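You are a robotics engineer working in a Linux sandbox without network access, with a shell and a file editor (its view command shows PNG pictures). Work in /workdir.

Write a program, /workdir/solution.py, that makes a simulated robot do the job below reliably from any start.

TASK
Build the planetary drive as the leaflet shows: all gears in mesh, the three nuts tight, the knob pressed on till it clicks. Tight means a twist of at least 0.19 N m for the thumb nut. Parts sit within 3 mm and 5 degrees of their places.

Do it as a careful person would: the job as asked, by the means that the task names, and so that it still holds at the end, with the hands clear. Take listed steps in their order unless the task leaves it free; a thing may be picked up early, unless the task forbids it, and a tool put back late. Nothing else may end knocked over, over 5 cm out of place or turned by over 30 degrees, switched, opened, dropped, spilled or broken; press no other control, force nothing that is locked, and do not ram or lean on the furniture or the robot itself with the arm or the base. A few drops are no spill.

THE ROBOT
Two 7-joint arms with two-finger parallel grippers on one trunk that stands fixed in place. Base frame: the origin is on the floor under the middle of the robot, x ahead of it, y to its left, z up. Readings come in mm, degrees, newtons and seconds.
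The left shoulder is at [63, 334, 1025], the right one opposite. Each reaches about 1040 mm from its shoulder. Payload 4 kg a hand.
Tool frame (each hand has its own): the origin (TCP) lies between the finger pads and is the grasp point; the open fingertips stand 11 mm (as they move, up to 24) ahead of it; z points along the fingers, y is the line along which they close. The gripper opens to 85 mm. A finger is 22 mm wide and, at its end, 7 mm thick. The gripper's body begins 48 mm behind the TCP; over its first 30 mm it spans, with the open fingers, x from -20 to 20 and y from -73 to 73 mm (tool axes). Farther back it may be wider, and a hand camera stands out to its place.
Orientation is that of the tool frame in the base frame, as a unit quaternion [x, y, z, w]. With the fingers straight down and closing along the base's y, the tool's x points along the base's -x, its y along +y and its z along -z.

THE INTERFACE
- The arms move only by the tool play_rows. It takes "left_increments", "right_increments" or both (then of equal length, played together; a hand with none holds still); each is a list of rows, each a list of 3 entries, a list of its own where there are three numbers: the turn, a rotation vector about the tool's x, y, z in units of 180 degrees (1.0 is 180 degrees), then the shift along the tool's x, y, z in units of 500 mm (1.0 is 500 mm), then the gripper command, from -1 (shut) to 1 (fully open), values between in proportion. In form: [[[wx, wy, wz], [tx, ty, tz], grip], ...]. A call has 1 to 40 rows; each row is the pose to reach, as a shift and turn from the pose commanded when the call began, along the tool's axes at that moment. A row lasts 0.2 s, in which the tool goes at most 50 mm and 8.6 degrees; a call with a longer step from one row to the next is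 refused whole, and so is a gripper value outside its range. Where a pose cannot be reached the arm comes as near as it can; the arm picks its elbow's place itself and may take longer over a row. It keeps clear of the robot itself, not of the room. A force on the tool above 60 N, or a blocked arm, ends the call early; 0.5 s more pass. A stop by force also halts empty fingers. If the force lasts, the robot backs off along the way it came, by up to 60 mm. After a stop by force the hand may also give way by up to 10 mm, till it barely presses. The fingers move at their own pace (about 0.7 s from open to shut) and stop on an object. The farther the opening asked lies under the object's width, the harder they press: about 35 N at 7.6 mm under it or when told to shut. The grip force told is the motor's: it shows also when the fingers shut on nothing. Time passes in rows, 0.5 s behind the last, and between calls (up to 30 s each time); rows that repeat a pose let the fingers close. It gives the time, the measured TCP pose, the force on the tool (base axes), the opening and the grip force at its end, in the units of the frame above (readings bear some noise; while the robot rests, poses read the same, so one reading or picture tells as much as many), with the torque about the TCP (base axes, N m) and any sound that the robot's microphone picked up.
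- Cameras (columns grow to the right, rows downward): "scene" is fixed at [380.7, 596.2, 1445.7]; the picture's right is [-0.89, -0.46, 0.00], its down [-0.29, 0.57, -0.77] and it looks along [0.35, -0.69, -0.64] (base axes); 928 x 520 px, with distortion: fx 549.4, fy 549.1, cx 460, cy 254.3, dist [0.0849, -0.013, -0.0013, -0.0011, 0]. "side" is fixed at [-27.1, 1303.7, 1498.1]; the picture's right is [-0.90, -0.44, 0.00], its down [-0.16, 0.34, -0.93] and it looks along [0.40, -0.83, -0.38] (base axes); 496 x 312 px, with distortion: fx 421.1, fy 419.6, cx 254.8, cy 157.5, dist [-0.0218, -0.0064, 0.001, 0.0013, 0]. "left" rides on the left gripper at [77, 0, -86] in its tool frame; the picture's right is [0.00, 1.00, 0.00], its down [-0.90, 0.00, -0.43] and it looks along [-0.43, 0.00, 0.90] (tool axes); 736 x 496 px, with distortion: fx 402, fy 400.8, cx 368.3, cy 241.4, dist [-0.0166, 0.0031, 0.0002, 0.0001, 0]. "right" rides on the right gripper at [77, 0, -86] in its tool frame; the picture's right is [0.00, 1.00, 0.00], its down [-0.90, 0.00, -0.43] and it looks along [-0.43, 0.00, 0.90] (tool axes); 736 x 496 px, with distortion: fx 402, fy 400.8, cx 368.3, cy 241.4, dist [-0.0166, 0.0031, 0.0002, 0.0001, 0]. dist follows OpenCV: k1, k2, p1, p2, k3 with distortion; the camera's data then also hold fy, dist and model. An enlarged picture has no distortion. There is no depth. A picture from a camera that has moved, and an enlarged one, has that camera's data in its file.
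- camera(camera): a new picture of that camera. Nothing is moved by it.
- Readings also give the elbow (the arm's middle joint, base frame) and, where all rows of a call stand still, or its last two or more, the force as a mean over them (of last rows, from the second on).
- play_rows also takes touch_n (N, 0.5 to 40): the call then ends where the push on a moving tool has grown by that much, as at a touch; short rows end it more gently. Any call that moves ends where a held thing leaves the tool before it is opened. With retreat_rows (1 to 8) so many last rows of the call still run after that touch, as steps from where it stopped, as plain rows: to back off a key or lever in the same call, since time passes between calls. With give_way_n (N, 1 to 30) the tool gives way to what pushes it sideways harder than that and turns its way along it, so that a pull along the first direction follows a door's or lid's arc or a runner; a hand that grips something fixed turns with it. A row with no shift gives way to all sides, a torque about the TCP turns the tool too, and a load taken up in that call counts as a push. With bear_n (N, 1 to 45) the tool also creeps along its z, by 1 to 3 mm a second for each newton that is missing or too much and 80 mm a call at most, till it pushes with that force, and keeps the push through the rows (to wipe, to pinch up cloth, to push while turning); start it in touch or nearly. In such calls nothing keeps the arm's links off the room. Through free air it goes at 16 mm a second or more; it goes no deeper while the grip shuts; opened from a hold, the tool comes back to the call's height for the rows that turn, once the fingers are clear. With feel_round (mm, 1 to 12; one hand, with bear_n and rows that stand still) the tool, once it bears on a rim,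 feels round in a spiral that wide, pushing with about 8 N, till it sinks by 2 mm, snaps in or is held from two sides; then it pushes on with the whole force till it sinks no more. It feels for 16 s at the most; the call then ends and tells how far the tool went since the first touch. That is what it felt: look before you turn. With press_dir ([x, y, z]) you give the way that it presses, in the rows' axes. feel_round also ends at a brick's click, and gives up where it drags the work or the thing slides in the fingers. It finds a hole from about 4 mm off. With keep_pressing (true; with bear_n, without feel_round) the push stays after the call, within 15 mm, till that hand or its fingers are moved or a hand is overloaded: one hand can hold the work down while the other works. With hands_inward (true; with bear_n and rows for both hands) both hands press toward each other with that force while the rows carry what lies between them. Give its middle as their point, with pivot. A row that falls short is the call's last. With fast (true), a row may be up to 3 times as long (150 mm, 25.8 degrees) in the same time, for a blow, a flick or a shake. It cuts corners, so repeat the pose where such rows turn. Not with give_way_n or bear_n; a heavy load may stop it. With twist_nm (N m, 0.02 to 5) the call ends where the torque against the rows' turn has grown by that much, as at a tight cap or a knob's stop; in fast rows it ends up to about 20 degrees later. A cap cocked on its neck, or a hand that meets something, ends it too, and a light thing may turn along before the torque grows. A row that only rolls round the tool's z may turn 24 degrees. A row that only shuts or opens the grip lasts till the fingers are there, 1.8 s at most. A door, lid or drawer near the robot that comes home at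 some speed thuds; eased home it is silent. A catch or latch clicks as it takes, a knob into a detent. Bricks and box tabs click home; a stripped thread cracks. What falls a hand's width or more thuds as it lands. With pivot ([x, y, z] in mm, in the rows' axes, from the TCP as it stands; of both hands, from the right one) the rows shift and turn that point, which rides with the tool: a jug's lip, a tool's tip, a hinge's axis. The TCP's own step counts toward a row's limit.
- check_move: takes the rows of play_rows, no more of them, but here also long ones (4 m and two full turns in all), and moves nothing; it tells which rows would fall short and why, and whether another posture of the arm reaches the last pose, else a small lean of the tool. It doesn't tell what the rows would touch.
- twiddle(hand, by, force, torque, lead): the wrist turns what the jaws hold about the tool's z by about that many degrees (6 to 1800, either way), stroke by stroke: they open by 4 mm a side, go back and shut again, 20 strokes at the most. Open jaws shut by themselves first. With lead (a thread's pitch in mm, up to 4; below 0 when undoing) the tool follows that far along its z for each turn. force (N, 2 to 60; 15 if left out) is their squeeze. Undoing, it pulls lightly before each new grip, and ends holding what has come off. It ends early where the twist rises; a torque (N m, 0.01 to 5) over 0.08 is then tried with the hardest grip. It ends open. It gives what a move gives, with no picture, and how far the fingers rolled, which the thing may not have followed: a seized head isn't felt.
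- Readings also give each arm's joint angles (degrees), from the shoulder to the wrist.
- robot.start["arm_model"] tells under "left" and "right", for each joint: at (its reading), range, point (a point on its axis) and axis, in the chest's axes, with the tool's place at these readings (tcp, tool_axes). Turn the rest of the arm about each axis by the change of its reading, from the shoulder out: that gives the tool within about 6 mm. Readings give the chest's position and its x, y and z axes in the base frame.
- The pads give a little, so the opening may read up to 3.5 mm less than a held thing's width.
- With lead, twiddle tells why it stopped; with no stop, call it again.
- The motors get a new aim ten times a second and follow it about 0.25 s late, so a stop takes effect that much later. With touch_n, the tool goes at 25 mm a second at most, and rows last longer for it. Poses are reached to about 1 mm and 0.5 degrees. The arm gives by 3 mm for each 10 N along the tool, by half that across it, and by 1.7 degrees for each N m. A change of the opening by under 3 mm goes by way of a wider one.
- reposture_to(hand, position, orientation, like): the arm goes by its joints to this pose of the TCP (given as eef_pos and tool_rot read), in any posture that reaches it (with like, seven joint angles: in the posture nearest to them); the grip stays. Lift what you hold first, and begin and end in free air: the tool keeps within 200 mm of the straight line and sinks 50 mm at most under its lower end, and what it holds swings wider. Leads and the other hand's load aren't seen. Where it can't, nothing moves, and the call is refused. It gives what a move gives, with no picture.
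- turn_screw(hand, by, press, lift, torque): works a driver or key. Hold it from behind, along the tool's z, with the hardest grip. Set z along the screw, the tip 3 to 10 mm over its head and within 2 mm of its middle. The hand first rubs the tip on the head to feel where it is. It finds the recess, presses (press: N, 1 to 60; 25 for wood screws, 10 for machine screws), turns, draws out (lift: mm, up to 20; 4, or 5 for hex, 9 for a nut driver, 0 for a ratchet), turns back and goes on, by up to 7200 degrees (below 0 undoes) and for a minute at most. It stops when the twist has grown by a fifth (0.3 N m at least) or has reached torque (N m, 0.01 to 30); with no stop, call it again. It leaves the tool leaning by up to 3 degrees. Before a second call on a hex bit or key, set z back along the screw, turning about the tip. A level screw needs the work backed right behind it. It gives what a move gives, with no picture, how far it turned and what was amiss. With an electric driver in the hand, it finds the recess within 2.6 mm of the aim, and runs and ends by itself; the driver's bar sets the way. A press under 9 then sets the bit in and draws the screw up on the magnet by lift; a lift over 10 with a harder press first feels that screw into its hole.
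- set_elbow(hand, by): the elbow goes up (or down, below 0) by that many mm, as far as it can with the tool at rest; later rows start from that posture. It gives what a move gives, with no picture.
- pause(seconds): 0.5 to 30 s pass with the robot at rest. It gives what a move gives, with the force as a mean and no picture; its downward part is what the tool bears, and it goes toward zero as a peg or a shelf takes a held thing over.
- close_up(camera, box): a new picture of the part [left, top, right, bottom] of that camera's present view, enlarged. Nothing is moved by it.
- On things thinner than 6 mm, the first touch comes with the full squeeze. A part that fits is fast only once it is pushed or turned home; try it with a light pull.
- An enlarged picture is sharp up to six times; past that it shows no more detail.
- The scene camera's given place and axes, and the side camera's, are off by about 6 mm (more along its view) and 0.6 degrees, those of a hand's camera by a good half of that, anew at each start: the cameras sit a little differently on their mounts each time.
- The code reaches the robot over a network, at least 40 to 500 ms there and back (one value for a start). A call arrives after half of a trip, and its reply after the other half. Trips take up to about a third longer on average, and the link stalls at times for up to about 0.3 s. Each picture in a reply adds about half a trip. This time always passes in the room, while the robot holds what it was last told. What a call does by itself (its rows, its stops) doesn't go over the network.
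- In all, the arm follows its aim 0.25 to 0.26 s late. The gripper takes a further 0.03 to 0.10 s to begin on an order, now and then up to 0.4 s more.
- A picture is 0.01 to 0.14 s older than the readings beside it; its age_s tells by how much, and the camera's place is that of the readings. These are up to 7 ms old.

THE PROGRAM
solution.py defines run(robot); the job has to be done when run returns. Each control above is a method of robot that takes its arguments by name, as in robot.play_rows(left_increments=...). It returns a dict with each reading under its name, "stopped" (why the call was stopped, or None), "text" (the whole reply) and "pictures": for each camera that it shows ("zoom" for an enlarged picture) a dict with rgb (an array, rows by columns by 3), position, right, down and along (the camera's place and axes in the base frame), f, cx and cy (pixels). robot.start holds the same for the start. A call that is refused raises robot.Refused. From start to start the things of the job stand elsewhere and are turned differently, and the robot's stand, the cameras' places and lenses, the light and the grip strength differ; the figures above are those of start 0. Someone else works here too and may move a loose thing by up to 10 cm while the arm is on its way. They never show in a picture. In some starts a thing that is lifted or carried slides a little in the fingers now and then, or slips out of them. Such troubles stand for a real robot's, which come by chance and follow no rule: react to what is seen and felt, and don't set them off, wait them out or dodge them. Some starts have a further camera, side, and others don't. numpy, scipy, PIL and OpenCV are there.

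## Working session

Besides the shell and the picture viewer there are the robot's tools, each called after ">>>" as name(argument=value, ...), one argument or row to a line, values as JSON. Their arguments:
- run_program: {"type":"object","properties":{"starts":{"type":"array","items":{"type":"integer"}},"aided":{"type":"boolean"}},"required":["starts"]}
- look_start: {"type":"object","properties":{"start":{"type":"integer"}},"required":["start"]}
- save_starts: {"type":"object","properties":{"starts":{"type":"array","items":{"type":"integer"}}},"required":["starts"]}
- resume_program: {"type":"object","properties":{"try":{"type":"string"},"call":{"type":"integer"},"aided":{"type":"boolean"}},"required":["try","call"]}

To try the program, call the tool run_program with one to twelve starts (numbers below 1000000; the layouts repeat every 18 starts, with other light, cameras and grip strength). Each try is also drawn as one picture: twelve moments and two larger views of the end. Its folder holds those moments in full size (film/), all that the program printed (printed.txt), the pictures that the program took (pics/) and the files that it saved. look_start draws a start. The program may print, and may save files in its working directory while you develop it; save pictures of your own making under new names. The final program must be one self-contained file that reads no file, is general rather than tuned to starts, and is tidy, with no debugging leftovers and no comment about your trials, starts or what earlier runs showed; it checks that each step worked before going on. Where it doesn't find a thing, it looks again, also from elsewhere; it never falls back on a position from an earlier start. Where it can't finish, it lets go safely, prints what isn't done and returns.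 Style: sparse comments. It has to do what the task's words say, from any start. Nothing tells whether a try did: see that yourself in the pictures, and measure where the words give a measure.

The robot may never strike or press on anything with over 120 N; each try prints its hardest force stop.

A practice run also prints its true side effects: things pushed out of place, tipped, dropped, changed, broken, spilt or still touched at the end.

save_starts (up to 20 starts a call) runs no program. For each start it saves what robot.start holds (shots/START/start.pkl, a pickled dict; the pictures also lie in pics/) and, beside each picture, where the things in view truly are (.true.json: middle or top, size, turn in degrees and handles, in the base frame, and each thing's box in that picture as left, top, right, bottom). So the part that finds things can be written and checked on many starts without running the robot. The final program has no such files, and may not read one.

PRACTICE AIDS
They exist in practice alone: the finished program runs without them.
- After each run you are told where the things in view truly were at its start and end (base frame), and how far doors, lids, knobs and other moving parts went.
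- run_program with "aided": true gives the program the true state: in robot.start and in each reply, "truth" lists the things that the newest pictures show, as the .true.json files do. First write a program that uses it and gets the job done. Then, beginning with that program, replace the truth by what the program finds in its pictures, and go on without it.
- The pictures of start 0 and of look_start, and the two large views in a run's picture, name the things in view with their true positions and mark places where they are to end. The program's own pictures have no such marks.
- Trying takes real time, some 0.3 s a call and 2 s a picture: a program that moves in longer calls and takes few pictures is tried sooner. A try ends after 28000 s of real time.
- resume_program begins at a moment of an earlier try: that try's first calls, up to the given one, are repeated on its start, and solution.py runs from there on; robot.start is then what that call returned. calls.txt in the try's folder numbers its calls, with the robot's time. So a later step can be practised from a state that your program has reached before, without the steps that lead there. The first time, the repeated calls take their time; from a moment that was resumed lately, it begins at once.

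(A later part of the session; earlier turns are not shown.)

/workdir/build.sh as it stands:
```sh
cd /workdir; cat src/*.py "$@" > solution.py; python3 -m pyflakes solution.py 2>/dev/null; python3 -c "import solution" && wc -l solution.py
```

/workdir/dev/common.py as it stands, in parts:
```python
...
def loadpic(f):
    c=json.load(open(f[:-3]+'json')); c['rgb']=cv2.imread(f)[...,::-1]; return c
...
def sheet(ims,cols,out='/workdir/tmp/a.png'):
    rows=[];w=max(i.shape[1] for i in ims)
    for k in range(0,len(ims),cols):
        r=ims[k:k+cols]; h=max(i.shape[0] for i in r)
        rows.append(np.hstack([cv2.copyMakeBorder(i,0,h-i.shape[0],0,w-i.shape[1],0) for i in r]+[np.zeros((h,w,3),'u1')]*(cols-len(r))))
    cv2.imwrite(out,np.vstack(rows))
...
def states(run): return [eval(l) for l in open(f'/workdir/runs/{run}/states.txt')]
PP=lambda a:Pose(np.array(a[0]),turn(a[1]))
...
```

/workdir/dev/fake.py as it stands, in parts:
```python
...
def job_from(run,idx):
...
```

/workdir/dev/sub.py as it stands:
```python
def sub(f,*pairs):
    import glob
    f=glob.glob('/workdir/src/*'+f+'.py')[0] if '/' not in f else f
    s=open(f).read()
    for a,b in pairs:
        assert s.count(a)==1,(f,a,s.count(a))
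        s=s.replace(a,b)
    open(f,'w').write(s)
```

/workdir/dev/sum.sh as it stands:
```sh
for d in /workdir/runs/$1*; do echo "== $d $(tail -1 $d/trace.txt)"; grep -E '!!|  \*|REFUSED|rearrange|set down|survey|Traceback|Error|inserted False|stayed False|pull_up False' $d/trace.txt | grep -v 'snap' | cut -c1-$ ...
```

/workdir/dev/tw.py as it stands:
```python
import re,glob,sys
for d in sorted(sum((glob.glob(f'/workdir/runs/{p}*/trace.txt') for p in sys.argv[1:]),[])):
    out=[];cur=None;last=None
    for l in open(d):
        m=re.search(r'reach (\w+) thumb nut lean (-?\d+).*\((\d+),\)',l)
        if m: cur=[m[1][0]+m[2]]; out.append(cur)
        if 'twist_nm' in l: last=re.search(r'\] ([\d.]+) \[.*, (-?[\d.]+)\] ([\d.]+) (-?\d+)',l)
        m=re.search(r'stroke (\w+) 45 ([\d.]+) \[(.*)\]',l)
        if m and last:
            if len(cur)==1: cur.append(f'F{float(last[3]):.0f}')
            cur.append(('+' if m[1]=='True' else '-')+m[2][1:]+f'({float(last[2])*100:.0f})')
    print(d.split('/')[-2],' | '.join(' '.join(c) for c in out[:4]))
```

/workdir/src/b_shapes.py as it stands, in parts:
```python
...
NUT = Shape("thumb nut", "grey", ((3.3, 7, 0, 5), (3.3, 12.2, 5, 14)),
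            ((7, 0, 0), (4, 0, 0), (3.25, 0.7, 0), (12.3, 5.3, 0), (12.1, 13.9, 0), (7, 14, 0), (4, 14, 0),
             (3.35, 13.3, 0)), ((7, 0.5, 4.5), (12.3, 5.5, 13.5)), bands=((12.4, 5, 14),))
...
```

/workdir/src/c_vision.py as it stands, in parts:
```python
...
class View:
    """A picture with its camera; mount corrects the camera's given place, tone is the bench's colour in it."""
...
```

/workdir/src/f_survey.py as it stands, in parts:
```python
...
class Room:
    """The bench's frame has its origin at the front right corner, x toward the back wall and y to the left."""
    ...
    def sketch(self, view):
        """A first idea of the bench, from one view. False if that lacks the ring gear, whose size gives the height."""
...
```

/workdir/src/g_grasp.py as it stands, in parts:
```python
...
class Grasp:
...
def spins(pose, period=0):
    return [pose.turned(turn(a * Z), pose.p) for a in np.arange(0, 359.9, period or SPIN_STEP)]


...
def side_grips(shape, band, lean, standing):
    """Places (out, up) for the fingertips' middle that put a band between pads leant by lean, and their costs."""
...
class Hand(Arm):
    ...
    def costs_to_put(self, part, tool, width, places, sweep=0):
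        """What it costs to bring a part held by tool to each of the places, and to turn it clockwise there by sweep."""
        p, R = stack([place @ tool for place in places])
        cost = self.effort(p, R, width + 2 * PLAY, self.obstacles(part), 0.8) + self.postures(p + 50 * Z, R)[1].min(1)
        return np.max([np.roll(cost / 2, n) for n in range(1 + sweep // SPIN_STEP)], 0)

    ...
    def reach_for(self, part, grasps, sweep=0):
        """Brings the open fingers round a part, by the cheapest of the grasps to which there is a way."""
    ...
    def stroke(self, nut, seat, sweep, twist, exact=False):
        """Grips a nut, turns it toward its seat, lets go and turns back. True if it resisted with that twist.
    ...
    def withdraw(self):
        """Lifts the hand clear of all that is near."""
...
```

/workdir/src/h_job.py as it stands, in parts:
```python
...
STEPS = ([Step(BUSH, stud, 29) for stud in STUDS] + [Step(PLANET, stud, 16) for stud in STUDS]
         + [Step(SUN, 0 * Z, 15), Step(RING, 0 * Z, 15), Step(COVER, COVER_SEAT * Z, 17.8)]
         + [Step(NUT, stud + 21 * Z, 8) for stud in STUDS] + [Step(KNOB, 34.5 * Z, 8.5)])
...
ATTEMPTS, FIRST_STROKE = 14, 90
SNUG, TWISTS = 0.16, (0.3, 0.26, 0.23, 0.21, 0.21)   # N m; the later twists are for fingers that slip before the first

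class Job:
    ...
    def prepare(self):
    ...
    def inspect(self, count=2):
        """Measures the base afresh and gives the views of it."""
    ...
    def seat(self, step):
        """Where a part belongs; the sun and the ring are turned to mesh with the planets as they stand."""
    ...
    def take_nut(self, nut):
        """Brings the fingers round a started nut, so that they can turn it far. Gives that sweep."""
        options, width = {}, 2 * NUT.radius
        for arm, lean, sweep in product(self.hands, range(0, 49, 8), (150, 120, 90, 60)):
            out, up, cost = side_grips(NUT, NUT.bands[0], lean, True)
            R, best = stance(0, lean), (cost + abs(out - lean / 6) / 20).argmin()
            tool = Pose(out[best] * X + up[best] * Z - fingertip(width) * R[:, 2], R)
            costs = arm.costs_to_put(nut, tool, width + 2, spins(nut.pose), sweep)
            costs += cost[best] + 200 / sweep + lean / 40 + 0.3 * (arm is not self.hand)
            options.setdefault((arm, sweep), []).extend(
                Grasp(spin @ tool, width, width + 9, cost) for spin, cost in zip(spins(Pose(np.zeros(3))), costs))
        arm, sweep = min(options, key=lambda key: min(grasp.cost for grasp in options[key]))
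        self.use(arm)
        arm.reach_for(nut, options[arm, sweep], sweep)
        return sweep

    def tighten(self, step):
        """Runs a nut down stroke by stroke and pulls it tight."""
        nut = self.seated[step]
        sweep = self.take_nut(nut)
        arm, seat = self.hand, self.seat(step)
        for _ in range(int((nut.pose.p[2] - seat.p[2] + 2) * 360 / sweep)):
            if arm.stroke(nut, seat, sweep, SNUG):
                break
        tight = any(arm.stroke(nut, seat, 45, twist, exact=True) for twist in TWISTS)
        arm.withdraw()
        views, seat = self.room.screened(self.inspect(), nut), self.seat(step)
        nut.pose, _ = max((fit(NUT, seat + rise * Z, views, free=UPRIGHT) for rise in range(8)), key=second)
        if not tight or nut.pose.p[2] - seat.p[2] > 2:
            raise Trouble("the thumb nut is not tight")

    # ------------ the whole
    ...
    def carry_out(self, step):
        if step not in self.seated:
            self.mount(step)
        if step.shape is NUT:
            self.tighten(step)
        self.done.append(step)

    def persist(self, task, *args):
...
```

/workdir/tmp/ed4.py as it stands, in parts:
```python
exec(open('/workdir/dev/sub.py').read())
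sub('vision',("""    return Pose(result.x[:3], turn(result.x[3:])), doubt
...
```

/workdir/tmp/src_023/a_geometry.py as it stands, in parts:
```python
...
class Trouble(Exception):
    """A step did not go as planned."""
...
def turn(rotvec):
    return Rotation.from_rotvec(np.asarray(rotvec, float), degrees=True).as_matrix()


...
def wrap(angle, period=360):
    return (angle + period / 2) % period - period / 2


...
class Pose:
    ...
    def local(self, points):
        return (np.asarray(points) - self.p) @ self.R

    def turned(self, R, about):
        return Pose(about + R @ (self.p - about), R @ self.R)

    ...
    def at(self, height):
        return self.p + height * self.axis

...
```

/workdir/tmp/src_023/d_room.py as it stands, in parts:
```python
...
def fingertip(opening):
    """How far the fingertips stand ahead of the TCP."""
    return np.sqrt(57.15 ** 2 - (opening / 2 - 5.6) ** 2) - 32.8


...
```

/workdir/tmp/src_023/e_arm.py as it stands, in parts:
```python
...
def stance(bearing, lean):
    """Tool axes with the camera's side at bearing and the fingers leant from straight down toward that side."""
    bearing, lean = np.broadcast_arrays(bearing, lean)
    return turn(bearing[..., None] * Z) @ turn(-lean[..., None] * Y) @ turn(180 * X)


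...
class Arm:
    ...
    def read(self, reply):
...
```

>>> run_program(
  starts=[200,207,208,211,212,213,214,215,216,217,221,224],
)

```text
start 200: the simulator could not run this start; take another

start 207: the simulator could not run this start; take another

start 208: the program ran to its end; ended at 1492 s after 606 calls; force stops 0; side effects: none; picture: runs/031_start208/film.png
truly, at the start (base frame, mm): drive base middle [595.0, 440.0, 783.0], turned -45.0 degrees; brass bush middle [706.0, 151.0, 756.0], turned 12.0 degrees; planet gear middle [351.0, 641.0, 755.0], turned 41.0 degrees; brass bush middle [526.0, 273.0, 748.0], turned -94.0 degrees; planet gear middle [528.0, 794.0, 747.0], turned 22.0 degrees; brass bush middle [728.0, 309.0, 756.0], turned -14.0 degrees; planet gear middle [480.0, 332.0, 747.0], turned 128.0 degrees; sun gear middle [760.0, 352.0, 770.0], turned -46.0 degrees; ring gear middle [447.0, 556.0, 755.0], turned -48.0 degrees; gear cover middle [870.0, 233.0, 756.0], turned 180.0 degrees; thumb nut middle [768.0, 73.0, 750.0], turned 8.0 degrees; thumb nut middle [662.0, 283.0, 755.0], turned 122.0 degrees; thumb nut middle [674.0, 222.0, 755.0], turned 14.0 degrees; hand knob middle [557.0, 313.0, 750.0], turned -166.0 degrees; ring gear board middle [395.0, 572.0, 744.0], turned -48.0 degrees; leaflet middle [743.0, 587.0, 873.0], turned -45.0 degrees
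truly, at the end (base frame, mm): drive base middle [595.0, 440.0, 783.0], turned -45.0 degrees; brass bush middle [624.0, 468.0, 806.0], turned 12.0 degrees; planet gear middle [606.0, 401.0, 805.0], turned 45.0 degrees; brass bush middle [606.0, 401.0, 806.0], turned -101.0 degrees; planet gear middle [624.0, 468.0, 805.0], turned 22.0 degrees; planet gear middle [556.0, 450.0, 805.0], turned 142.0 degrees; sun gear middle [595.0, 440.0, 820.0], turned -45.0 degrees; ring gear middle [595.0, 439.0, 805.0], turned -79.0 degrees; gear cover middle [595.0, 439.0, 823.0], turned -165.0 degrees; thumb nut middle [556.0, 450.0, 826.0], turned 58.0 degrees; thumb nut middle [606.0, 401.0, 826.0], turned 101.0 degrees; thumb nut middle [624.0, 469.0, 826.0], turned 20.0 degrees; hand knob middle [595.0, 440.0, 842.0], turned -168.0 degrees; knurled nut middle [61.0, 839.0, 830.0], turned -45.0 degrees; door middle [369.0, -440.0, 999.0], turned to 0.0 degrees (shut 0.0, open 100.0); new pinion middle [224.0, 733.0, 754.0], turned -45.0 degrees
truly, parts that move: door turns from 0 (shut) to 100 (open) degrees: 0 at the start, 0 to 0 on the way, 0 at the end
The planetary drive is built.

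start 211: the program ran to its end; ended at 2200 s after 850 calls; force stops 0; side effects: none; picture: runs/031_start211/film.png
truly, at the start (base frame, mm): drive base middle [726.0, -117.0, 783.0], turned -82.0 degrees; brass bush middle [565.0, -188.0, 748.0], turned 168.0 degrees; planet gear middle [796.0, 285.0, 747.0], turned 148.0 degrees; brass bush middle [724.0, -493.0, 748.0], turned -93.0 degrees; planet gear middle [922.0, 172.0, 747.0], turned 142.0 degrees; brass bush middle [568.0, -349.0, 748.0], turned 5.0 degrees; planet gear middle [581.0, -7.0, 752.0], turned 168.0 degrees; sun gear middle [569.0, -130.0, 762.0], turned -129.0 degrees; ring gear middle [734.0, 80.0, 755.0], turned -88.0 degrees; gear cover middle [687.0, -327.0, 756.0], turned -167.0 degrees; thumb nut middle [552.0, -465.0, 747.0], turned -16.0 degrees; thumb nut middle [548.0, -232.0, 747.0], turned -5.0 degrees; thumb nut middle [928.0, -395.0, 747.0], turned 161.0 degrees; hand knob middle [554.0, 176.0, 750.0], turned -134.0 degrees; sun gear board middle [707.0, -355.0, 744.0], turned -90.0 degrees
truly, at the end (base frame, mm): drive base middle [726.0, -116.0, 783.0], turned -83.0 degrees; brass bush middle [711.0, -153.0, 806.0], turned 162.0 degrees; planet gear middle [703.0, -84.0, 805.0], turned 78.0 degrees; planet gear middle [766.0, -111.0, 805.0], turned 152.0 degrees; brass bush middle [702.0, -84.0, 806.0], turned 77.0 degrees; planet gear middle [711.0, -153.0, 805.0], turned 127.0 degrees; sun gear middle [727.0, -116.0, 820.0], turned -143.0 degrees; ring gear middle [727.0, -115.0, 805.0], turned -83.0 degrees; gear cover middle [727.0, -116.0, 823.0], turned -83.0 degrees; thumb nut middle [702.0, -84.0, 826.0], turned -133.0 degrees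; thumb nut middle [711.0, -154.0, 826.0], turned 26.0 degrees; thumb nut middle [767.0, -111.0, 826.0], turned 163.0 degrees; hand knob middle [727.0, -116.0, 842.0], turned -131.0 degrees; sun gear board middle [707.0, -355.0, 744.0], turned -90.0 degrees; gripper body middle [677.0, 550.0, 785.0], turned -90.0 degrees; new pinion middle [677.0, 360.0, 754.0], turned -90.0 degrees
Setback: the thumb nut is not tight.
Setback: the thumb nut is not tight.
Setback: the fingers met something on their way to the hand knob.
Setback: no hand knob lies where one seemed to.
The planetary drive is built.

start 212: the program ran to its end; ended at 1713 s after 682 calls; force stops 0; side effects: none; picture: runs/031_start212/film.png
truly, at the start (base frame, mm): drive base middle [711.0, -97.0, 783.0], turned -89.0 degrees; brass bush middle [568.0, -472.0, 748.0], turned -178.0 degrees; planet gear middle [568.0, 108.0, 754.0], turned -162.0 degrees; brass bush middle [545.0, -148.0, 748.0], turned -133.0 degrees; planet gear middle [777.0, 274.0, 753.0], turned -172.0 degrees; brass bush middle [569.0, -187.0, 748.0], turned 70.0 degrees; planet gear middle [578.0, 305.0, 747.0], turned 95.0 degrees; sun gear middle [568.0, -300.0, 762.0], turned 122.0 degrees; ring gear middle [714.0, 85.0, 755.0], turned -92.0 degrees; gear cover middle [750.0, -421.0, 756.0], turned -88.0 degrees; thumb nut middle [568.0, -43.0, 747.0], turned 83.0 degrees; thumb nut middle [671.0, -260.0, 755.0], turned -118.0 degrees; thumb nut middle [786.0, -312.0, 755.0], turned 142.0 degrees; hand knob middle [897.0, 169.0, 750.0], turned 46.0 degrees; sun gear board middle [713.0, -367.0, 744.0], turned -88.0 degrees; ring gear board middle [687.0, 133.0, 744.0], turned -92.0 degrees
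truly, at the end (base frame, mm): drive base middle [711.0, -97.0, 783.0], turned -89.0 degrees; planet gear middle [691.0, -133.0, 805.0], turned 146.0 degrees; planet gear middle [691.0, -63.0, 805.0], turned -168.0 degrees; planet gear middle [751.0, -97.0, 805.0], turned 48.0 degrees; sun gear middle [711.0, -97.0, 820.0], turned 90.0 degrees; ring gear middle [712.0, -98.0, 805.0], turned -47.0 degrees; gear cover middle [711.0, -98.0, 823.0], turned -90.0 degrees; thumb nut middle [751.0, -97.0, 826.0], turned 136.0 degrees; thumb nut middle [690.0, -62.0, 826.0], turned -38.0 degrees; thumb nut middle [691.0, -133.0, 826.0], turned 117.0 degrees; hand knob middle [711.0, -97.0, 842.0], turned 42.0 degrees; knurled nut middle [636.0, 550.0, 830.0], turned -90.0 degrees; sun gear board middle [713.0, -367.0, 744.0], turned -88.0 degrees; rack jaw middle [670.0, 540.0, 817.0], turned 90.0 degrees; shaft bracket middle [677.0, 550.0, 823.0], turned -90.0 degrees; stripped pinion middle [677.0, 549.0, 795.0], turned 0.0 degrees
The planetary drive is built.

start 213: the program ran to its end; ended at 2106 s after 803 calls; force stops 0; side effects: none; picture: runs/031_start213/film.png
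truly, at the start (base frame, mm): drive base middle [736.0, -74.0, 783.0], turned -89.0 degrees; brass bush middle [629.0, 7.0, 748.0], turned 111.0 degrees; planet gear middle [729.0, 269.0, 755.0], turned -125.0 degrees; brass bush middle [575.0, -138.0, 748.0], turned -6.0 degrees; planet gear middle [536.0, 44.0, 747.0], turned -49.0 degrees; brass bush middle [705.0, 36.0, 748.0], turned 110.0 degrees; planet gear middle [560.0, 285.0, 747.0], turned -174.0 degrees; sun gear middle [561.0, -268.0, 762.0], turned -161.0 degrees; ring gear middle [735.0, 138.0, 755.0], turned -90.0 degrees; gear cover middle [720.0, -400.0, 756.0], turned 135.0 degrees; thumb nut middle [618.0, -122.0, 747.0], turned -40.0 degrees; thumb nut middle [557.0, -180.0, 747.0], turned -89.0 degrees; thumb nut middle [740.0, -257.0, 755.0], turned -82.0 degrees; hand knob middle [571.0, -68.0, 750.0], turned 55.0 degrees; sun gear board middle [707.0, -305.0, 744.0], turned -90.0 degrees; ring gear board middle [707.0, 185.0, 744.0], turned -90.0 degrees
truly, at the end (base frame, mm): drive base middle [736.0, -74.0, 783.0], turned -89.0 degrees; brass bush middle [716.0, -109.0, 806.0], turned 104.0 degrees; planet gear middle [715.0, -38.0, 805.0], turned 122.0 degrees; brass bush middle [776.0, -73.0, 806.0], turned -10.0 degrees; planet gear middle [716.0, -109.0, 805.0], turned 27.0 degrees; brass bush middle [716.0, -39.0, 806.0], turned 115.0 degrees; planet gear middle [776.0, -74.0, 805.0], turned 171.0 degrees; sun gear middle [736.0, -74.0, 820.0], turned -124.0 degrees; ring gear middle [736.0, -74.0, 805.0], turned -64.0 degrees; gear cover middle [736.0, -74.0, 823.0], turned 150.0 degrees; thumb nut middle [715.0, -39.0, 826.0], turned -39.0 degrees; thumb nut middle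 [776.0, -73.0, 826.0], turned -13.0 degrees; thumb nut middle [716.0, -109.0, 826.0], turned 15.0 degrees; hand knob middle [736.0, -74.0, 842.0], turned 54.0 degrees; knurled nut middle [636.0, 600.0, 830.0], turned -90.0 degrees; sun gear board middle [707.0, -305.0, 744.0], turned -90.0 degrees
Setback: the right arm was stopped: out of reach.
Setback: the bench ends elsewhere than it seemed to.
The planetary drive is built.

start 214: the program ran to its end; ended at 1726 s after 704 calls; force stops 0; side effects: none; picture: runs/031_start214/film.png
truly, at the start (base frame, mm): drive base middle [726.0, -107.0, 783.0], turned -92.0 degrees; brass bush middle [637.0, -340.0, 756.0], turned 13.0 degrees; planet gear middle [870.0, 189.0, 747.0], turned 36.0 degrees; brass bush middle [781.0, -299.0, 756.0], turned -38.0 degrees; planet gear middle [568.0, 301.0, 747.0], turned -22.0 degrees; brass bush middle [560.0, -386.0, 748.0], turned 10.0 degrees; planet gear middle [587.0, -91.0, 747.0], turned -25.0 degrees; sun gear middle [598.0, -451.0, 770.0], turned -169.0 degrees; ring gear middle [720.0, 103.0, 755.0], turned -1.0 degrees; gear cover middle [769.0, -451.0, 756.0], turned -132.0 degrees; thumb nut middle [554.0, -330.0, 747.0], turned -109.0 degrees; thumb nut middle [666.0, -263.0, 755.0], turned -166.0 degrees; thumb nut middle [593.0, -185.0, 747.0], turned -120.0 degrees; hand knob middle [531.0, 98.0, 750.0], turned -174.0 degrees; ring gear board middle [681.0, 133.0, 744.0], turned -92.0 degrees; sun gear board middle [705.0, -367.0, 744.0], turned -90.0 degrees
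truly, at the end (base frame, mm): drive base middle [726.0, -107.0, 783.0], turned -92.0 degrees; planet gear middle [767.0, -108.0, 805.0], turned 22.0 degrees; planet gear middle [708.0, -71.0, 805.0], turned -99.0 degrees; planet gear middle [706.0, -141.0, 805.0], turned -2.0 degrees; sun gear middle [727.0, -107.0, 820.0], turned -92.0 degrees; ring gear middle [728.0, -105.0, 805.0], turned 28.0 degrees; gear cover middle [727.0, -107.0, 823.0], turned -92.0 degrees; thumb nut middle [767.0, -108.0, 826.0], turned 63.0 degrees; thumb nut middle [705.0, -141.0, 826.0], turned 160.0 degrees; thumb nut middle [707.0, -71.0, 826.0], turned -147.0 degrees; hand knob middle [727.0, -107.0, 842.0], turned -170.0 degrees; knurled nut middle [636.0, 550.0, 830.0], turned -90.0 degrees; sun gear board middle [705.0, -367.0, 744.0], turned -90.0 degrees; rack jaw middle [670.0, 540.0, 817.0], turned 90.0 degrees; shaft bracket middle [677.0, 550.0, 823.0], turned -90.0 degrees; stripped pinion middle [677.0, 549.0, 795.0], turned 0.0 degrees
Setback: the fingers missed the brass bush.
Setback: no brass bush lies where one seemed to.
The planetary drive is built.

start 215: the simulator could not run this start; take another

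start 216: the program ran to its end; ended at 1992 s after 762 calls; force stops 0; side effects: none; picture: runs/031_start216/film.png
truly, at the start (base frame, mm): drive base middle [721.0, -102.0, 783.0], turned -83.0 degrees; brass bush middle [656.0, -514.0, 746.0], turned -176.0 degrees; planet gear middle [600.0, 239.0, 755.0], turned 155.0 degrees; brass bush middle [566.0, -261.0, 748.0], turned 59.0 degrees; planet gear middle [578.0, -40.0, 747.0], turned -94.0 degrees; brass bush middle [535.0, -207.0, 748.0], turned -119.0 degrees; planet gear middle [880.0, 164.0, 747.0], turned 167.0 degrees; sun gear middle [528.0, -470.0, 762.0], turned -45.0 degrees; ring gear middle [723.0, 95.0, 755.0], turned -86.0 degrees; gear cover middle [759.0, -443.0, 756.0], turned -73.0 degrees; thumb nut middle [696.0, -319.0, 755.0], turned -129.0 degrees; thumb nut middle [566.0, -149.0, 747.0], turned -112.0 degrees; thumb nut middle [561.0, -304.0, 747.0], turned -90.0 degrees; hand knob middle [583.0, 144.0, 758.0], turned 143.0 degrees; sun gear board middle [706.0, -369.0, 744.0], turned -90.0 degrees; ring gear board middle [692.0, 140.0, 744.0], turned -86.0 degrees
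truly, at the end (base frame, mm): drive base middle [720.0, -102.0, 783.0], turned -83.0 degrees; planet gear middle [704.0, -140.0, 805.0], turned -137.0 degrees; brass bush middle [696.0, -70.0, 806.0], turned 64.0 degrees; planet gear middle [696.0, -70.0, 805.0], turned -90.0 degrees; brass bush middle [704.0, -140.0, 806.0], turned -97.0 degrees; planet gear middle [760.0, -98.0, 805.0], turned 174.0 degrees; sun gear middle [721.0, -102.0, 820.0], turned 37.0 degrees; ring gear middle [721.0, -103.0, 805.0], turned -41.0 degrees; gear cover middle [720.0, -102.0, 823.0], turned -84.0 degrees; thumb nut middle [704.0, -140.0, 826.0], turned -54.0 degrees; thumb nut middle [761.0, -98.0, 826.0], turned -111.0 degrees; thumb nut middle [696.0, -70.0, 826.0], turned 131.0 degrees; hand knob middle [721.0, -102.0, 842.0], turned 121.0 degrees; knurled nut middle [636.0, 550.0, 830.0], turned -90.0 degrees; rack jaw middle [670.0, 540.0, 817.0], turned 90.0 degrees; shaft bracket middle [677.0, 550.0, 823.0], turned -90.0 degrees
Setback: the fingers missed the thumb nut.
Setback: no thumb nut lies where one seemed to.
The planetary drive is built.

start 217: the program ran to its end; ended at 1795 s after 725 calls; force stops 0; side effects: none; picture: runs/031_start217/film.png
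truly, at the start (base frame, mm): drive base middle [732.0, -110.0, 783.0], turned -90.0 degrees; brass bush middle [622.0, -336.0, 756.0], turned -23.0 degrees; planet gear middle [881.0, 183.0, 747.0], turned -8.0 degrees; brass bush middle [573.0, -512.0, 748.0], turned -25.0 degrees; planet gear middle [584.0, 111.0, 753.0], turned 0.0 degrees; brass bush middle [768.0, -299.0, 756.0], turned 135.0 degrees; planet gear middle [614.0, 207.0, 755.0], turned -157.0 degrees; sun gear middle [572.0, -90.0, 762.0], turned -147.0 degrees; ring gear middle [744.0, 63.0, 755.0], turned 176.0 degrees; gear cover middle [793.0, -435.0, 756.0], turned 93.0 degrees; thumb nut middle [557.0, -258.0, 747.0], turned 167.0 degrees; thumb nut middle [565.0, -192.0, 747.0], turned -114.0 degrees; thumb nut middle [655.0, -218.0, 751.0], turned 16.0 degrees; hand knob middle [573.0, 54.0, 750.0], turned -174.0 degrees; sun gear board middle [707.0, -355.0, 744.0], turned -90.0 degrees; ring gear board middle [707.0, 135.0, 744.0], turned -90.0 degrees
truly, at the end (base frame, mm): drive base middle [732.0, -110.0, 783.0], turned -90.0 degrees; brass bush middle [773.0, -110.0, 806.0], turned -7.0 degrees; planet gear middle [773.0, -110.0, 805.0], turned -24.0 degrees; brass bush middle [712.0, -145.0, 806.0], turned -2.0 degrees; planet gear middle [712.0, -75.0, 805.0], turned -25.0 degrees; brass bush middle [712.0, -75.0, 806.0], turned 149.0 degrees; planet gear middle [712.0, -145.0, 805.0], turned -144.0 degrees; sun gear middle [732.0, -110.0, 820.0], turned 180.0 degrees; ring gear middle [732.0, -110.0, 805.0], turned -176.0 degrees; gear cover middle [732.0, -110.0, 823.0], turned 150.0 degrees; thumb nut middle [772.0, -110.0, 826.0], turned -93.0 degrees; thumb nut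 middle [712.0, -75.0, 826.0], turned -138.0 degrees; thumb nut middle [712.0, -145.0, 826.0], turned 43.0 degrees; hand knob middle [732.0, -110.0, 842.0], turned 129.0 degrees; sun gear board middle [707.0, -355.0, 744.0], turned -90.0 degrees; new pinion middle [677.0, 360.0, 754.0], turned -90.0 degrees
Setback: the bench ends elsewhere than it seemed to.
Setback: no planet gear lies where one seemed to.
The planetary drive is built.

start 221: the simulator could not run this start; take another

start 224: the program ran to its end; ended at 1705 s after 678 calls; force stops 0; side effects: none; picture: runs/031_start224/film.png
truly, at the start (base frame, mm): drive base middle [733.0, -110.0, 783.0], turned -90.0 degrees; brass bush middle [616.0, -35.0, 748.0], turned 11.0 degrees; planet gear middle [567.0, 272.0, 754.0], turned -17.0 degrees; brass bush middle [569.0, -99.0, 748.0], turned -47.0 degrees; planet gear middle [564.0, 126.0, 755.0], turned -65.0 degrees; brass bush middle [552.0, -365.0, 748.0], turned -98.0 degrees; planet gear middle [640.0, 236.0, 755.0], turned -123.0 degrees; sun gear middle [556.0, -243.0, 762.0], turned -83.0 degrees; ring gear middle [691.0, 90.0, 755.0], turned -89.0 degrees; gear cover middle [758.0, -380.0, 756.0], turned 179.0 degrees; thumb nut middle [724.0, -500.0, 750.0], turned -103.0 degrees; thumb nut middle [605.0, -178.0, 747.0], turned -57.0 degrees; thumb nut middle [557.0, -307.0, 747.0], turned 46.0 degrees; hand knob middle [616.0, -81.0, 750.0], turned -46.0 degrees; ring gear board middle [663.0, 137.0, 744.0], turned -89.0 degrees
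truly, at the end (base frame, mm): drive base middle [733.0, -110.0, 783.0], turned -90.0 degrees; brass bush middle [773.0, -110.0, 806.0], turned -36.0 degrees; planet gear middle [773.0, -110.0, 805.0], turned -142.0 degrees; brass bush middle [712.0, -75.0, 806.0], turned -46.0 degrees; planet gear middle [712.0, -75.0, 805.0], turned -70.0 degrees; brass bush middle [713.0, -145.0, 806.0], turned -85.0 degrees; planet gear middle [713.0, -145.0, 805.0], turned -96.0 degrees; sun gear middle [733.0, -110.0, 820.0], turned -31.0 degrees; ring gear middle [733.0, -110.0, 805.0], turned -46.0 degrees; gear cover middle [734.0, -110.0, 823.0], turned -90.0 degrees; thumb nut middle [713.0, -145.0, 826.0], turned 41.0 degrees; thumb nut middle [713.0, -75.0, 826.0], turned -77.0 degrees; thumb nut middle [774.0, -110.0, 826.0], turned 46.0 degrees; hand knob middle [733.0, -110.0, 842.0], turned -47.0 degrees; sun gear board middle [716.0, -360.0, 744.0], turned -91.0 degrees; rack jaw middle [670.0, 540.0, 817.0], turned 90.0 degrees
The planetary drive is built.
```

```bash
cd /workdir; ls -d runs/031*; python3 dev/tw.py 031; sh dev/sum.sh 031 160 10
```

```text
runs/031_start200
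runs/031_start207
runs/031_start208
runs/031_start211
runs/031_start212
runs/031_start213
runs/031_start214
runs/031_start215
runs/031_start216
runs/031_start217
runs/031_start221
runs/031_start224
031_start200 
031_start207 
031_start208 l0 F38 +.3(-10) | l0 F38 +.3(-5) | l0 F38 +.3(9)
031_start211 r24 F22 -.3(12) -.26(14) -.23(11) -.21(13) -.21(14) | r24 F22 -.3(16) -.26(9) -.23(12) -.21(6) -.21(19) | r24 F22 -.3(17) -.26(13) -.23(21) +.21(-5) | r0 F22 -.3(11) -.26(10) +.23(-4)
031_start212 r16 F24 -.3(8) +.26(-5) | r0 F24 +.3(-4) | r0 F24 +.3(1)
031_start213 r32 F40 +.3(2) | r8 F40 +.3(-11) | r0 F40 +.3(-8)
031_start214 r24 F41 +.3(0) | r0 F40 +.3(-9) | r0 F41 +.3(-2)
031_start215 
031_start216 r16 F43 +.3(-14) | r0 F43 +.3(-7) | r0 F43 +.3(-7)
031_start217 r24 F31 +.3(2) | r0 F30 +.3(-6) | r0 F31 +.3(-4)
031_start221 
031_start224 r24 F34 +.3(3) | r0 F34 +.3(-11) | r0 F34 +.3(-7)
== /workdir/runs/031_start200 146 c62   inspect left [0.42 0.16 0.07] -0.27 0.71 0.7
== /workdir/runs/031_start207 129 c49 calib right 7 [2.34 1.01 3.27] [-0.04  0.06  4.91]
== /workdir/runs/031_start208 1492 c606 END
== /workdir/runs/031_start211 2200 c850 END
232 c98   * play_rows None None OOR
687 c331   stayed False 0
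1116 c478 !! tighten the thumb nut is not tight
1262 c532 !! tighten the thumb nut is not tight
2089 c797 !! reach_for the fingers met something on their way to the hand knob
2131 c816 !! carry_out no hand knob lies where one seemed to
== /workdir/runs/031_start212 1713 c682 END
80 c37 REFUSED reposture_to it found no way there; nothing moved
714 c344   stayed False 0
== /workdir/runs/031_start213 2106 c803 END
104 c42   * play_rows None None OOR
104 c42 !! move the right arm was stopped: out of reach
992 c436   stayed False 0
1037 c452   inserted False [-0.43 -1.01 11.73]
1051 c460   stayed False 0
== /workdir/runs/031_start214 1726 c704 END
199 c86 !! carry_out the fingers missed the brass bush
239 c105 !! carry_out no brass bush lies where one seemed to
== /workdir/runs/031_start215 64 c22 calib left 8 [ 3.23  2.72 -3.46] [-0.02  0.02  4.87]
== /workdir/runs/031_start216 1992 c762 END
216 c87 rearrange
254 c102   set down False
269 c109 rearrange
306 c124   set down True
860 c392   stayed False 0
1203 c506   * play_rows None None OOR
1241 c522 !! carry_out the fingers missed the thumb nut
1286 c541 !! carry_out no thumb nut lies where one seemed to
== /workdir/runs/031_start217 1795 c725 END
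607 c280 !! carry_out no planet gear lies where one seemed to
824 c395   stayed False 0
== /workdir/runs/031_start221 100 c39 calib right 6 [ 1.65 -2.2   2.92] [-0.06  0.08  5.03]
== /workdir/runs/031_start224 1705 c678 END
717 c346   stayed False 0
```

```bash
cd /workdir && awk '/STEP 9/{c++} c==1' runs/031_start211/trace.txt | sed "s/{'twist_nm': //; s/np.float64//" | cut -c1-150 | tail -n 22; echo; head -12 runs/031_start213/trace.txt | cut -c1-200; echo;  head -8 runs/031_start217/trace.txt | cut -c1-200; grep -B4 -A3 OOR runs/031_start211/trace.txt runs/031_start216/trace.txt -h | cut -c1-170; grep -B12 -A8 'inserted False' runs/031_start213/trace.txt | cut -c1-150; ls runs/031_start200; cat runs/031_start200/printed.txt
```

```text
954 c425   stroke False 120 0.16  1.43
961 c427      0.16}  [ 763.6 -109.7  849.6] [ 2.7 -0.6  0. ] 24.1 [-0.07, 0.0, 0.03] 21.3 -37
966 c428   stroke False 120 0.16  1.1
973 c430      0.16}  [ 763.5 -109.4  849.6] [-0.8  0.7  0.3] 23.9 [0.01, 0.04, 0.01] 22.2 -37
979 c431   stroke False 120 0.16  0.76
985 c433      0.16}  [ 763.5 -109.1  849.6] [ 2.6 -1.  -0.7] 24.0 [-0.08, 0.01, 0.03] 21.6 -37
991 c434   stroke False 120 0.16  0.43
995 c436      0.16} STOP [ 764.  -113.8  849.2] [-1.3  0.8 -0.9] 24.3 [-0.03, 0.0, -0.14] 22.1 43
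998 c437   stroke True 120 0.16  0.32
1018 c443      (0.3050071270499648)}  [ 763.6 -113.9  849.3] [-3.4  2.6  0.1] 24.3 [-0.09, -0.06, 0.12] 21.5 40
1021 c444   stroke False 45 0.3 [-0.01] 0.19
1039 c450      (0.29086379367894577)}  [ 764.3 -113.4  848.9] [-0.9  0.7 -0.5] 24.3 [0.04, -0.03, 0.14] 22.0 38
1042 c451   stroke False 45 0.26 [-0.03] 0.07
1060 c457      (0.20804978753189063)}  [ 763.5 -114.1  848.9] [-0.7  1.2  0.1] 24.1 [-0.03, -0.01, 0.11] 22.1 38
1063 c458   stroke False 45 0.23 [0.02] 0.0
1081 c464      (0.23006659976108207)}  [ 763.3 -114.2  848.5] [0.3 0.8 0.1] 24.1 [-0.07, -0.05, 0.13] 22.0 38
1085 c465   stroke False 45 0.21 [-0.02] 0.0
1103 c471      (0.23638504039882668)}  [ 763.5 -114.3  848.7] [-1.1  0.3 -0.2] 24.6 [-0.08, -0.06, 0.14] 21.8 38
1106 c472   stroke False 45 0.21 [-0.03] 0.0
1116 c478   inspect right [-0.21 -0.2  -0.1 ] 0.01 0.79 0.74
1116 c478 !! tighten the thumb nut is not tight
1116 c478 recover

36 c15    elbow left 18 [ 4. 16. -8.] [ -26.   39.  -49.  124.  139.   34. -126.] [ -23.   37.  -45.  124.  140.   33. -129.]
60 c22 calib left 9 [-1.34 -2.88 -0.66] [-0.09  0.09  5.05]
104 c42   * play_rows None None OOR
104 c42 !! move the right arm was stopped: out of reach
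104 c42 recover
108 c43    elbow right 10 [ 8.  7. -7.] [ 91.  45. 113. 108. -41.  92. 148.] [ 93.  44. 112. 109. -40.  91. 146.]
168 c61 calib left 8 [-1.39 -2.73 -0.97] [-0.09  0.09  5.04]
234 c86 calib right 6 [-1.68  1.    1.  ] [-0.07  0.09  5.02]
244 c92 recover
248 c93    elbow right 8 [-13.  -4.  15.] [ 52.  51. 107.  98. -49.  98.  24.] [ 51.  54. 110.  97. -51. 101.  27.]
297 c107 calib left 6 [-1.11 -2.68 -1.19] [-0.09  0.09  4.99]
301 c108    elbow left 6 [ 19.  18. -11.] [-14.  30. -68.  91.  53.  72. -78.] [-10.  26. -60.  91.  48.  68. -75.]

56 c20 calib left 7 [-1.47  0.25  3.72] [-0.1   0.11  4.85]
92 c39 calib right 6 [-3.11  2.05  2.75] [-0.05  0.08  4.66]
102 c47 recover
137 c59    elbow left 18 [ 9. 16. -9.] [  -1.   44.  -39.  109.  134.   28. -120.] [   2.   42.  -34.  109.  137.   25. -125.]
143 c62 calib left 7 [-1.31  0.69  2.8 ] [-0.1   0.11  4.78]
187 c81 calib right 6 [-3.31  1.92  2.87] [-0.05  0.08  4.64]
202 c89 spot [('gear', 745, 62, 2.5), ('over', 793, -435, 2.8), ('gear', 881, 182, 2.5), ('gear', 585, 111, 2.5), ('gear', 613, 207, 2.5), ('gear', 572, -89, 2.7), ('bush', 622, -337, 2.5), ('bush', 7
223 c93   inspect right [-0.16  0.34 -0.27] -0.24 0.71 0.71
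222 c94   load [ 0.01 -0.01 -0.02] [ 0.14 -0.02  0.1 ] [0.96, 0.96] 0.96 14.0
224 c95   offer [ 762.87 -106.62  829.18]
227 c96      {'touch_n': 4} STOP [ 763.3 -106.6  854.8] [-0.7 -0.2  1.6] 14.0
229 c97      {'touch_n': 4} STOP [ 762.9 -106.2  853.6] [-1.1  0.5 -0.3] 14.0
232 c98   * play_rows None None OOR
232 c98      {'bear_n': 3}  [ 763.4 -107.3  850.4] [2.3 1.2 0. ] 14.0
237 c99      {'touch_n': 7}  [ 763.3 -106.9  827. ] [-1.2 -0.1  2.9] 13.4
237 c99   inserted True [ 0.47 -0.33 -1.17]
--
1182 c497      {'twist_nm': 0.16} STOP [759.  -99.5 847.9] [ 0.2 -1.6  1.1] 24.6 [0.01, 0.05, -0.09] 43.0 36
1185 c498   stroke True 120 0.16  0.34
1198 c504      {'twist_nm': np.float64(0.26837158755969936)} STOP [ 760.8 -100.2  847.5] [-0.6 -0.8 -0.1] 24.8 [-0.1, -0.15, -0.14] 42.7 75
1201 c505   stroke True 45 0.3 [0.03] 0.3
1203 c506   * play_rows None None OOR
1212 c511   inspect right [-0.14 -0.51 -0.1 ] 0.12 0.82 0.77
1212 c511   tight [-0.12 -0.01  0.47]
1212 c511 STEP 10 thumb nut
992 c436   stayed False 0
998 c440   inspect right [0.03 0.19 0.05] -0.14 0.63 0.63
1001 c442   load [-1.04  0.07 -0.37] [-1.08  0.05  2.85] [0.62, 0.71] 0.71 20.7
1004 c444   load [-0.1   0.02  0.16] [-0.13  0.41  0.32] [0.74, 0.74] 0.74 20.7
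1006 c445   offer [739.4  -74.32 850.53]
1009 c446      {'touch_n': 4} STOP [739.5 -75.2 861.7] [-0.4  0.4 -0.1] 20.7
1011 c447      {'touch_n': 5} STOP [740.1 -75.  861.4] [ 0.7 -0.1 -0.4] 20.7
1018 c448      {'bear_n': 3}  [739.2 -74.9 861.4] [-0.7  0.1  2.4] 20.7
1020 c449      {'touch_n': 7} STOP [739.6 -74.4 861.4] [0.5 0.4 0. ] 20.7
1027 c450      {'bear_n': 3}  [740.  -74.4 861.6] [ 0.3 -1.6  2.2] 20.7
1030 c451      {'touch_n': 10} STOP [739.7 -73.9 861.6] [ 0.3 -0.3  1.6] 20.7
1037 c452      {'bear_n': 3}  [738.9 -75.5 861.4] [ 0.1 -0.7  2.6] 20.7
1037 c452   inserted False [-0.43 -1.01 11.73]
1040 c453      {'touch_n': 5}  [738.9 -75.3 872. ] [ 0.   0.3 -0.8] 20.7
1048 c458   inspect right [ 0.14 -0.35 -0.31] 0.07 0.65 0.65
1051 c460   stayed False 0
1057 c464   inspect right [0.09 0.03 0.23] -0.01 0.66 0.67
1060 c466   load [ 0.19 -0.09  0.94] [-0.64  1.06  2.42] [0.6, 0.69] 0.69 20.7
1063 c468   load [ 0.02 -0.02 -0.08] [-0.  0. -0.] [0.69, 0.69] 0.69 20.7
1065 c469   offer [739.69 -74.58 851.15]
1068 c470      {'touch_n': 4} STOP [738.4 -74.9 862.6] [-0.2 -0.2 -0.1] 20.7
pics
printed.txt
solution.py
trace.txt
```

```bash
cd /workdir && cat > dev/exp.py <<'E'

def _take(j,nut,lean,dout=0,dup=0,dy=0,roll=0,sweep=45):
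    arm=j.hand; width=2*NUT.radius
    out, up, cost = side_grips(NUT, NUT.bands[0], lean, True)
    R, best = stance(0, lean), (cost + abs(out - lean / 6) / 20).argmin()
    tool = Pose((out[best]+dout) * X + dy*Y + (up[best]+dup) * Z - fingertip(width) * R[:, 2], R).turned(turn(roll*X),10*Z)
    costs = arm.costs_to_put(nut, tool, width + 2, spins(nut.pose), sweep)
    arm.reach_for(nut,[Grasp(s @ tool, width, width + 9, c) for s, c in zip(spins(Pose(np.zeros(3))), costs)], sweep)
def _build(j):
    j.prepare(); st=STEPS[9]; nut=j.seated[st]; arm=j.hand; j.inspect()
    for c in ((24,),(24,-4),(24,4),(24,0,3),(24,0,0,1.2),(24,0,0,-1.2),(24,0,0,0,5),(24,0,0,0,-5),(24,0,0,0,12),(0,),(0,0,7)):
        try:
            _take(j,nut,*c); tw,o=.26,[]
            for i in range(6):
                ok=arm.stroke(nut,nut.pose,45,tw,exact=True); o.append(f"{'+' if ok else '-'}{tw*100:.0f}"); tw+=(.03 if i<2 else .02)*(1 if ok else -1)
            print(c,*o)
        except Trouble as e: print(c,e)
        arm.withdraw()
Job.build=_build
E
sh build.sh dev/state.py dev/trace.py dev/exp.py
```

```text
2116 solution.py
```

>>> resume_program(
  try="023_start28",
  call=466,
)

```text
start 28: the program ran to its end; ended at 2030 s after 480 calls; force stops 0; side effects: none; picture: runs/032_start28/film.png
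truly, at the start (base frame, mm): drive base middle [595.0, 440.0, 783.0], turned -45.0 degrees; brass bush middle [706.0, 151.0, 756.0], turned 12.0 degrees; planet gear middle [351.0, 641.0, 755.0], turned 41.0 degrees; brass bush middle [526.0, 273.0, 748.0], turned -94.0 degrees; planet gear middle [528.0, 794.0, 747.0], turned 22.0 degrees; brass bush middle [728.0, 309.0, 756.0], turned -14.0 degrees; planet gear middle [480.0, 332.0, 747.0], turned 128.0 degrees; sun gear middle [760.0, 352.0, 770.0], turned -46.0 degrees; ring gear middle [447.0, 556.0, 755.0], turned -48.0 degrees; gear cover middle [870.0, 233.0, 756.0], turned 180.0 degrees; thumb nut middle [768.0, 73.0, 750.0], turned 8.0 degrees; thumb nut middle [662.0, 283.0, 755.0], turned 122.0 degrees; thumb nut middle [674.0, 222.0, 755.0], turned 14.0 degrees; hand knob middle [557.0, 313.0, 750.0], turned -166.0 degrees; ring gear board middle [395.0, 572.0, 744.0], turned -48.0 degrees; new pinion middle [224.0, 733.0, 754.0], turned -45.0 degrees
truly, at the end (base frame, mm): drive base middle [595.0, 440.0, 783.0], turned -45.0 degrees; brass bush middle [557.0, 450.0, 806.0], turned 18.0 degrees; planet gear middle [606.0, 401.0, 805.0], turned 45.0 degrees; brass bush middle [605.0, 401.0, 806.0], turned 35.0 degrees; planet gear middle [624.0, 468.0, 805.0], turned 22.0 degrees; planet gear middle [557.0, 450.0, 805.0], turned 140.0 degrees; sun gear middle [595.0, 439.0, 820.0], turned -45.0 degrees; ring gear middle [595.0, 440.0, 805.0], turned -11.0 degrees; gear cover middle [595.0, 439.0, 823.0], turned -166.0 degrees; thumb nut middle [768.0, 73.0, 750.0], turned 8.0 degrees; thumb nut middle [662.0, 283.0, 755.0], turned 122.0 degrees; thumb nut middle [624.0, 468.0, 826.0],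 turned 11.0 degrees; hand knob middle [557.0, 313.0, 750.0], turned -166.0 degrees; knurled nut middle [61.0, 839.0, 830.0], turned -45.0 degrees; new pinion middle [224.0, 733.0, 754.0], turned -45.0 degrees; rack jaw middle [92.0, 855.0, 817.0], turned 135.0 degrees
truly, parts that move: door turns from 0 (shut) to 100 (open) degrees: 0 at the start, 0 to 0 on the way, 0 at the end
(24,) -26 +23 -26 +24 +26 +28
(24, -4) -26 -23 -20 -18 +16 -18
(24, 4) -26 -23 -20 +18 -20 +18
(24, 0, 3) -26 -23 -20 -18 +16 +18
(24, 0, 0, 1.2) -26 -23 +20 +22 -24 +22
(24, 0, 0, -1.2) +26 -29 -26 +24 -26 +24
(24, 0, 0, 0, 5) -26 -23 +20 -22 +20 -22
(24, 0, 0, 0, -5) -26 -23 -20 +18 -20 +18
(24, 0, 0, 0, 12) the left arm finds no way to the thumb nut
(0,) +26 -29 +26 +28 -30 -28
(0, 0, 7) -26 -23 -20 +18 +20 +22
Not done: thumb nut, thumb nut, hand knob.
```

```bash
cd /workdir && cat > tmp/t15.py <<'E'
exec(open('/workdir/dev/common.py').read())
ims=[]
for n in (213,217):
    r=Room(); v=View(loadpic(f'/workdir/runs/031_start{n}/pics/001_scene.png')); ok=r.sketch(v); b=PP(states(f'031_start{n}')[0]['bench'])
    print(n,ok,ok and np.r_[b.local(r.bench.p),wrap(r.bench.yaw-b.yaw),r.depth-524].round(), sorted(os.listdir(f'/workdir/runs/031_start{n}/pics'))[6:14:2])
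    ims.append(cv2.resize(v.rgb[...,::-1],(640,360)))
sheet(ims,2)
E
python3 tmp/t15.py
```

```text
213 True [-25. 158.   2.  -0.  60.] ['000_side.json', '001_scene.json', '005_left.json', '007_left.json']
217 True [-34. 124. -12.   0.  16.] ['000_side.json', '001_scene.json', '005_left.json', '008_left.json']
```

View /workdir/tmp/a.png

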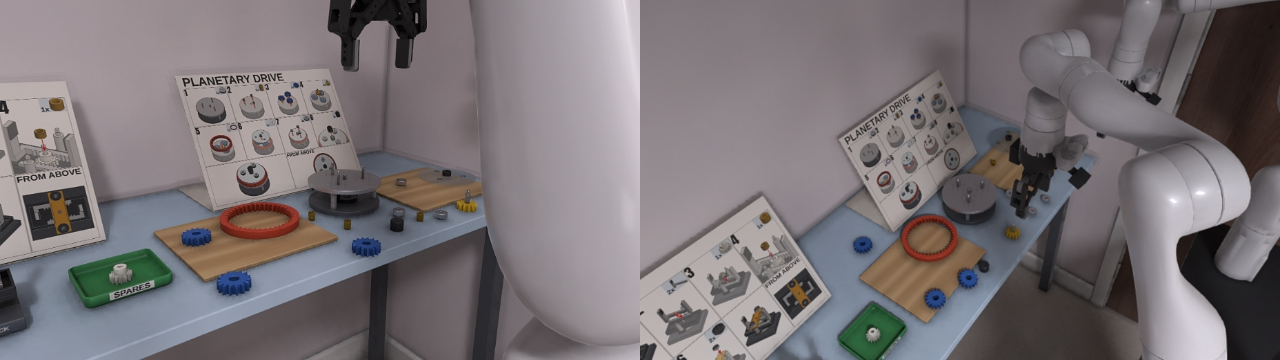

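```bash
cd /workdir && python3 - <<'E'
exec(open('/workdir/dev/sub.py').read())
sub('job',("""        for arm, lean, sweep in product(self.hands, range(0, 49, 8), (150, 120, 90, 60)):
            out, up, cost = side_grips(NUT, NUT.bands[0], lean, True)
            R, best = stance(0, lean), (cost + abs(out - lean / 6) / 20).argmin()
            tool = Pose(out[best] * X + up[best] * Z - fingertip(width) * R[:, 2], R)
""","""        for arm, lean, sweep, rise in product(self.hands, range(0, 49, 8), (150, 120, 90, 60), (0, 1.5)):
            R = stance(0, lean)
            tip = min(0.3 * lean, 7.7) * X + (max(1.8 + 11 * R[0, 2], 3) + rise) * Z   # the pads cover the whole rim
            tool = Pose(tip - fingertip(width) * R[:, 2], R)
"""),("costs += cost[best] + 200 / sweep + lean / 40","costs += rise + 200 / sweep + lean / 35"),
('''        """Runs a nut down stroke by stroke and pulls it tight."""''','''        """Runs a nut down stroke by stroke and pulls it tight. False if the fingers slip too soon."""'''),
("""        if not tight or nut.pose.p[2] - seat.p[2] > 2:
            raise Trouble("the thumb nut is not tight")
""","""        if nut.pose.p[2] - seat.p[2] > 2:
            raise Trouble("the thumb nut has not come down")
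        return tight
"""),
("""        if step.shape is NUT:
            self.tighten(step)
        self.done.append(step)
""","""        if step.shape is not NUT or any(self.tighten(step) for _ in range(4)):
            self.done.append(step)
        else:
            print("A thumb nut is turned as hard as the fingers can, but doesn't prove tight.")
"""),("(0.3, 0.26, 0.23, 0.21, 0.21)","(0.3, 0.27, 0.24, 0.22, 0.21)"))
E
ls runs/023_start28 runs/023_start28/film | head -30; cat > tmp/t16.py <<'E'
exec(open('/workdir/dev/fake.py').read())
def rf(a,nut,G,sweep):
    g=min(G,key=lambda g:g.cost); print(' ',a.side,sweep,'lean',round(np.degrees(np.arcsin(g.tool.R[2,0]))),'tip z',g.tool.at(fingertip(24.4))[2].round(1),round(g.cost,1),end=' |')
Hand.reach_for=rf; Job.use=lambda j,a:None
for n in (211,213,208,216,224):
    j=job_from(f'031_start{n}',-1); print(n,end='')
    for s in STEPS[9:12]:
        nut=j.seated[s]
        for h in (6,-.3): nut.pose=j.seat(s)+h*Z; j.take_nut(nut)
    print()
E
python3 tmp/t16.py
```

```text
runs/023_start28:
calls.txt
film
film.png
pics
printed.txt
solution.py
states.txt
trace.txt

runs/023_start28/film:
00_0s.png
01_39s.png
02_111s.png
03_160s.png
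04_253s.png
05_358s.png
06_547s.png
07_751s.png
08_936s.png
09_1101s.png
10_1358s.png
11_1574s.png
211  right 120 lean 24 tip z 6.3 2.7 |  right 120 lean 24 tip z 6.3 2.9 |  right 150 lean 0 tip z 3.0 1.7 |  right 120 lean 0 tip z 3.0 2.1 |  right 150 lean 0 tip z 3.0 1.7 |  right 150 lean 0 tip z 3.0 2.0 |
213  right 120 lean 32 tip z 7.6 2.6 |  right 120 lean 32 tip z 7.6 2.9 |  right 120 lean 8 tip z 3.3 2.1 |  left 90 lean 32 tip z 7.6 3.8 |  right 150 lean 0 tip z 3.0 1.4 |  right 150 lean 0 tip z 3.0 1.8 |
208  left 150 lean 0 tip z 3.0 1.4 |  left 150 lean 0 tip z 3.0 1.7 |  left 150 lean 0 tip z 3.0 1.4 |  left 150 lean 0 tip z 3.0 1.8 |  left 150 lean 0 tip z 3.0 1.5 |  left 120 lean 0 tip z 3.0 1.8 |
216  right 120 lean 16 tip z 4.8 2.3 |  right 120 lean 16 tip z 4.8 2.5 |  right 150 lean 0 tip z 3.0 1.4 |  right 120 lean 0 tip z 3.0 1.8 |  right 150 lean 0 tip z 3.0 1.4 |  right 150 lean 0 tip z 3.0 1.7 |
224  right 120 lean 24 tip z 6.3 2.4 |  right 120 lean 24 tip z 6.3 2.6 |  right 150 lean 0 tip z 3.0 1.5 |  right 120 lean 0 tip z 3.0 1.9 |  right 150 lean 0 tip z 3.0 1.4 |  right 150 lean 0 tip z 3.0 1.8 |
```

```bash
cd /workdir && cat > tmp/t17.py <<'E'
exec(open('/workdir/dev/fake.py').read())
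for n in (211,213,208,216,224,212,214,217):
    j=job_from(f'031_start{n}',-1); print(n,[j.seat(s).local(j.seated[s].pose.p)[2].round(1).item() for s in STEPS[6:12]])
E
python3 tmp/t17.py
```

```text
211 [-0.0, -0.0, -0.0, 0.5, 0.6, 0.5]
213 [-0.1, 0.1, -0.0, 0.3, 0.5, 0.3]
208 [-0.3, -0.3, -0.0, 0.5, 0.7, 0.8]
216 [0.0, -0.1, 0.0, 0.4, 0.7, 0.4]
224 [0.0, -0.1, 0.0, 0.5, 0.5, 0.5]
212 [-0.1, -0.2, 0.0, 0.5, 0.6, 0.6]
214 [-0.2, 0.0, -0.0, 0.3, 0.6, 0.3]
217 [0.0, 0.0, -0.0, 0.4, 0.6, 0.6]
```

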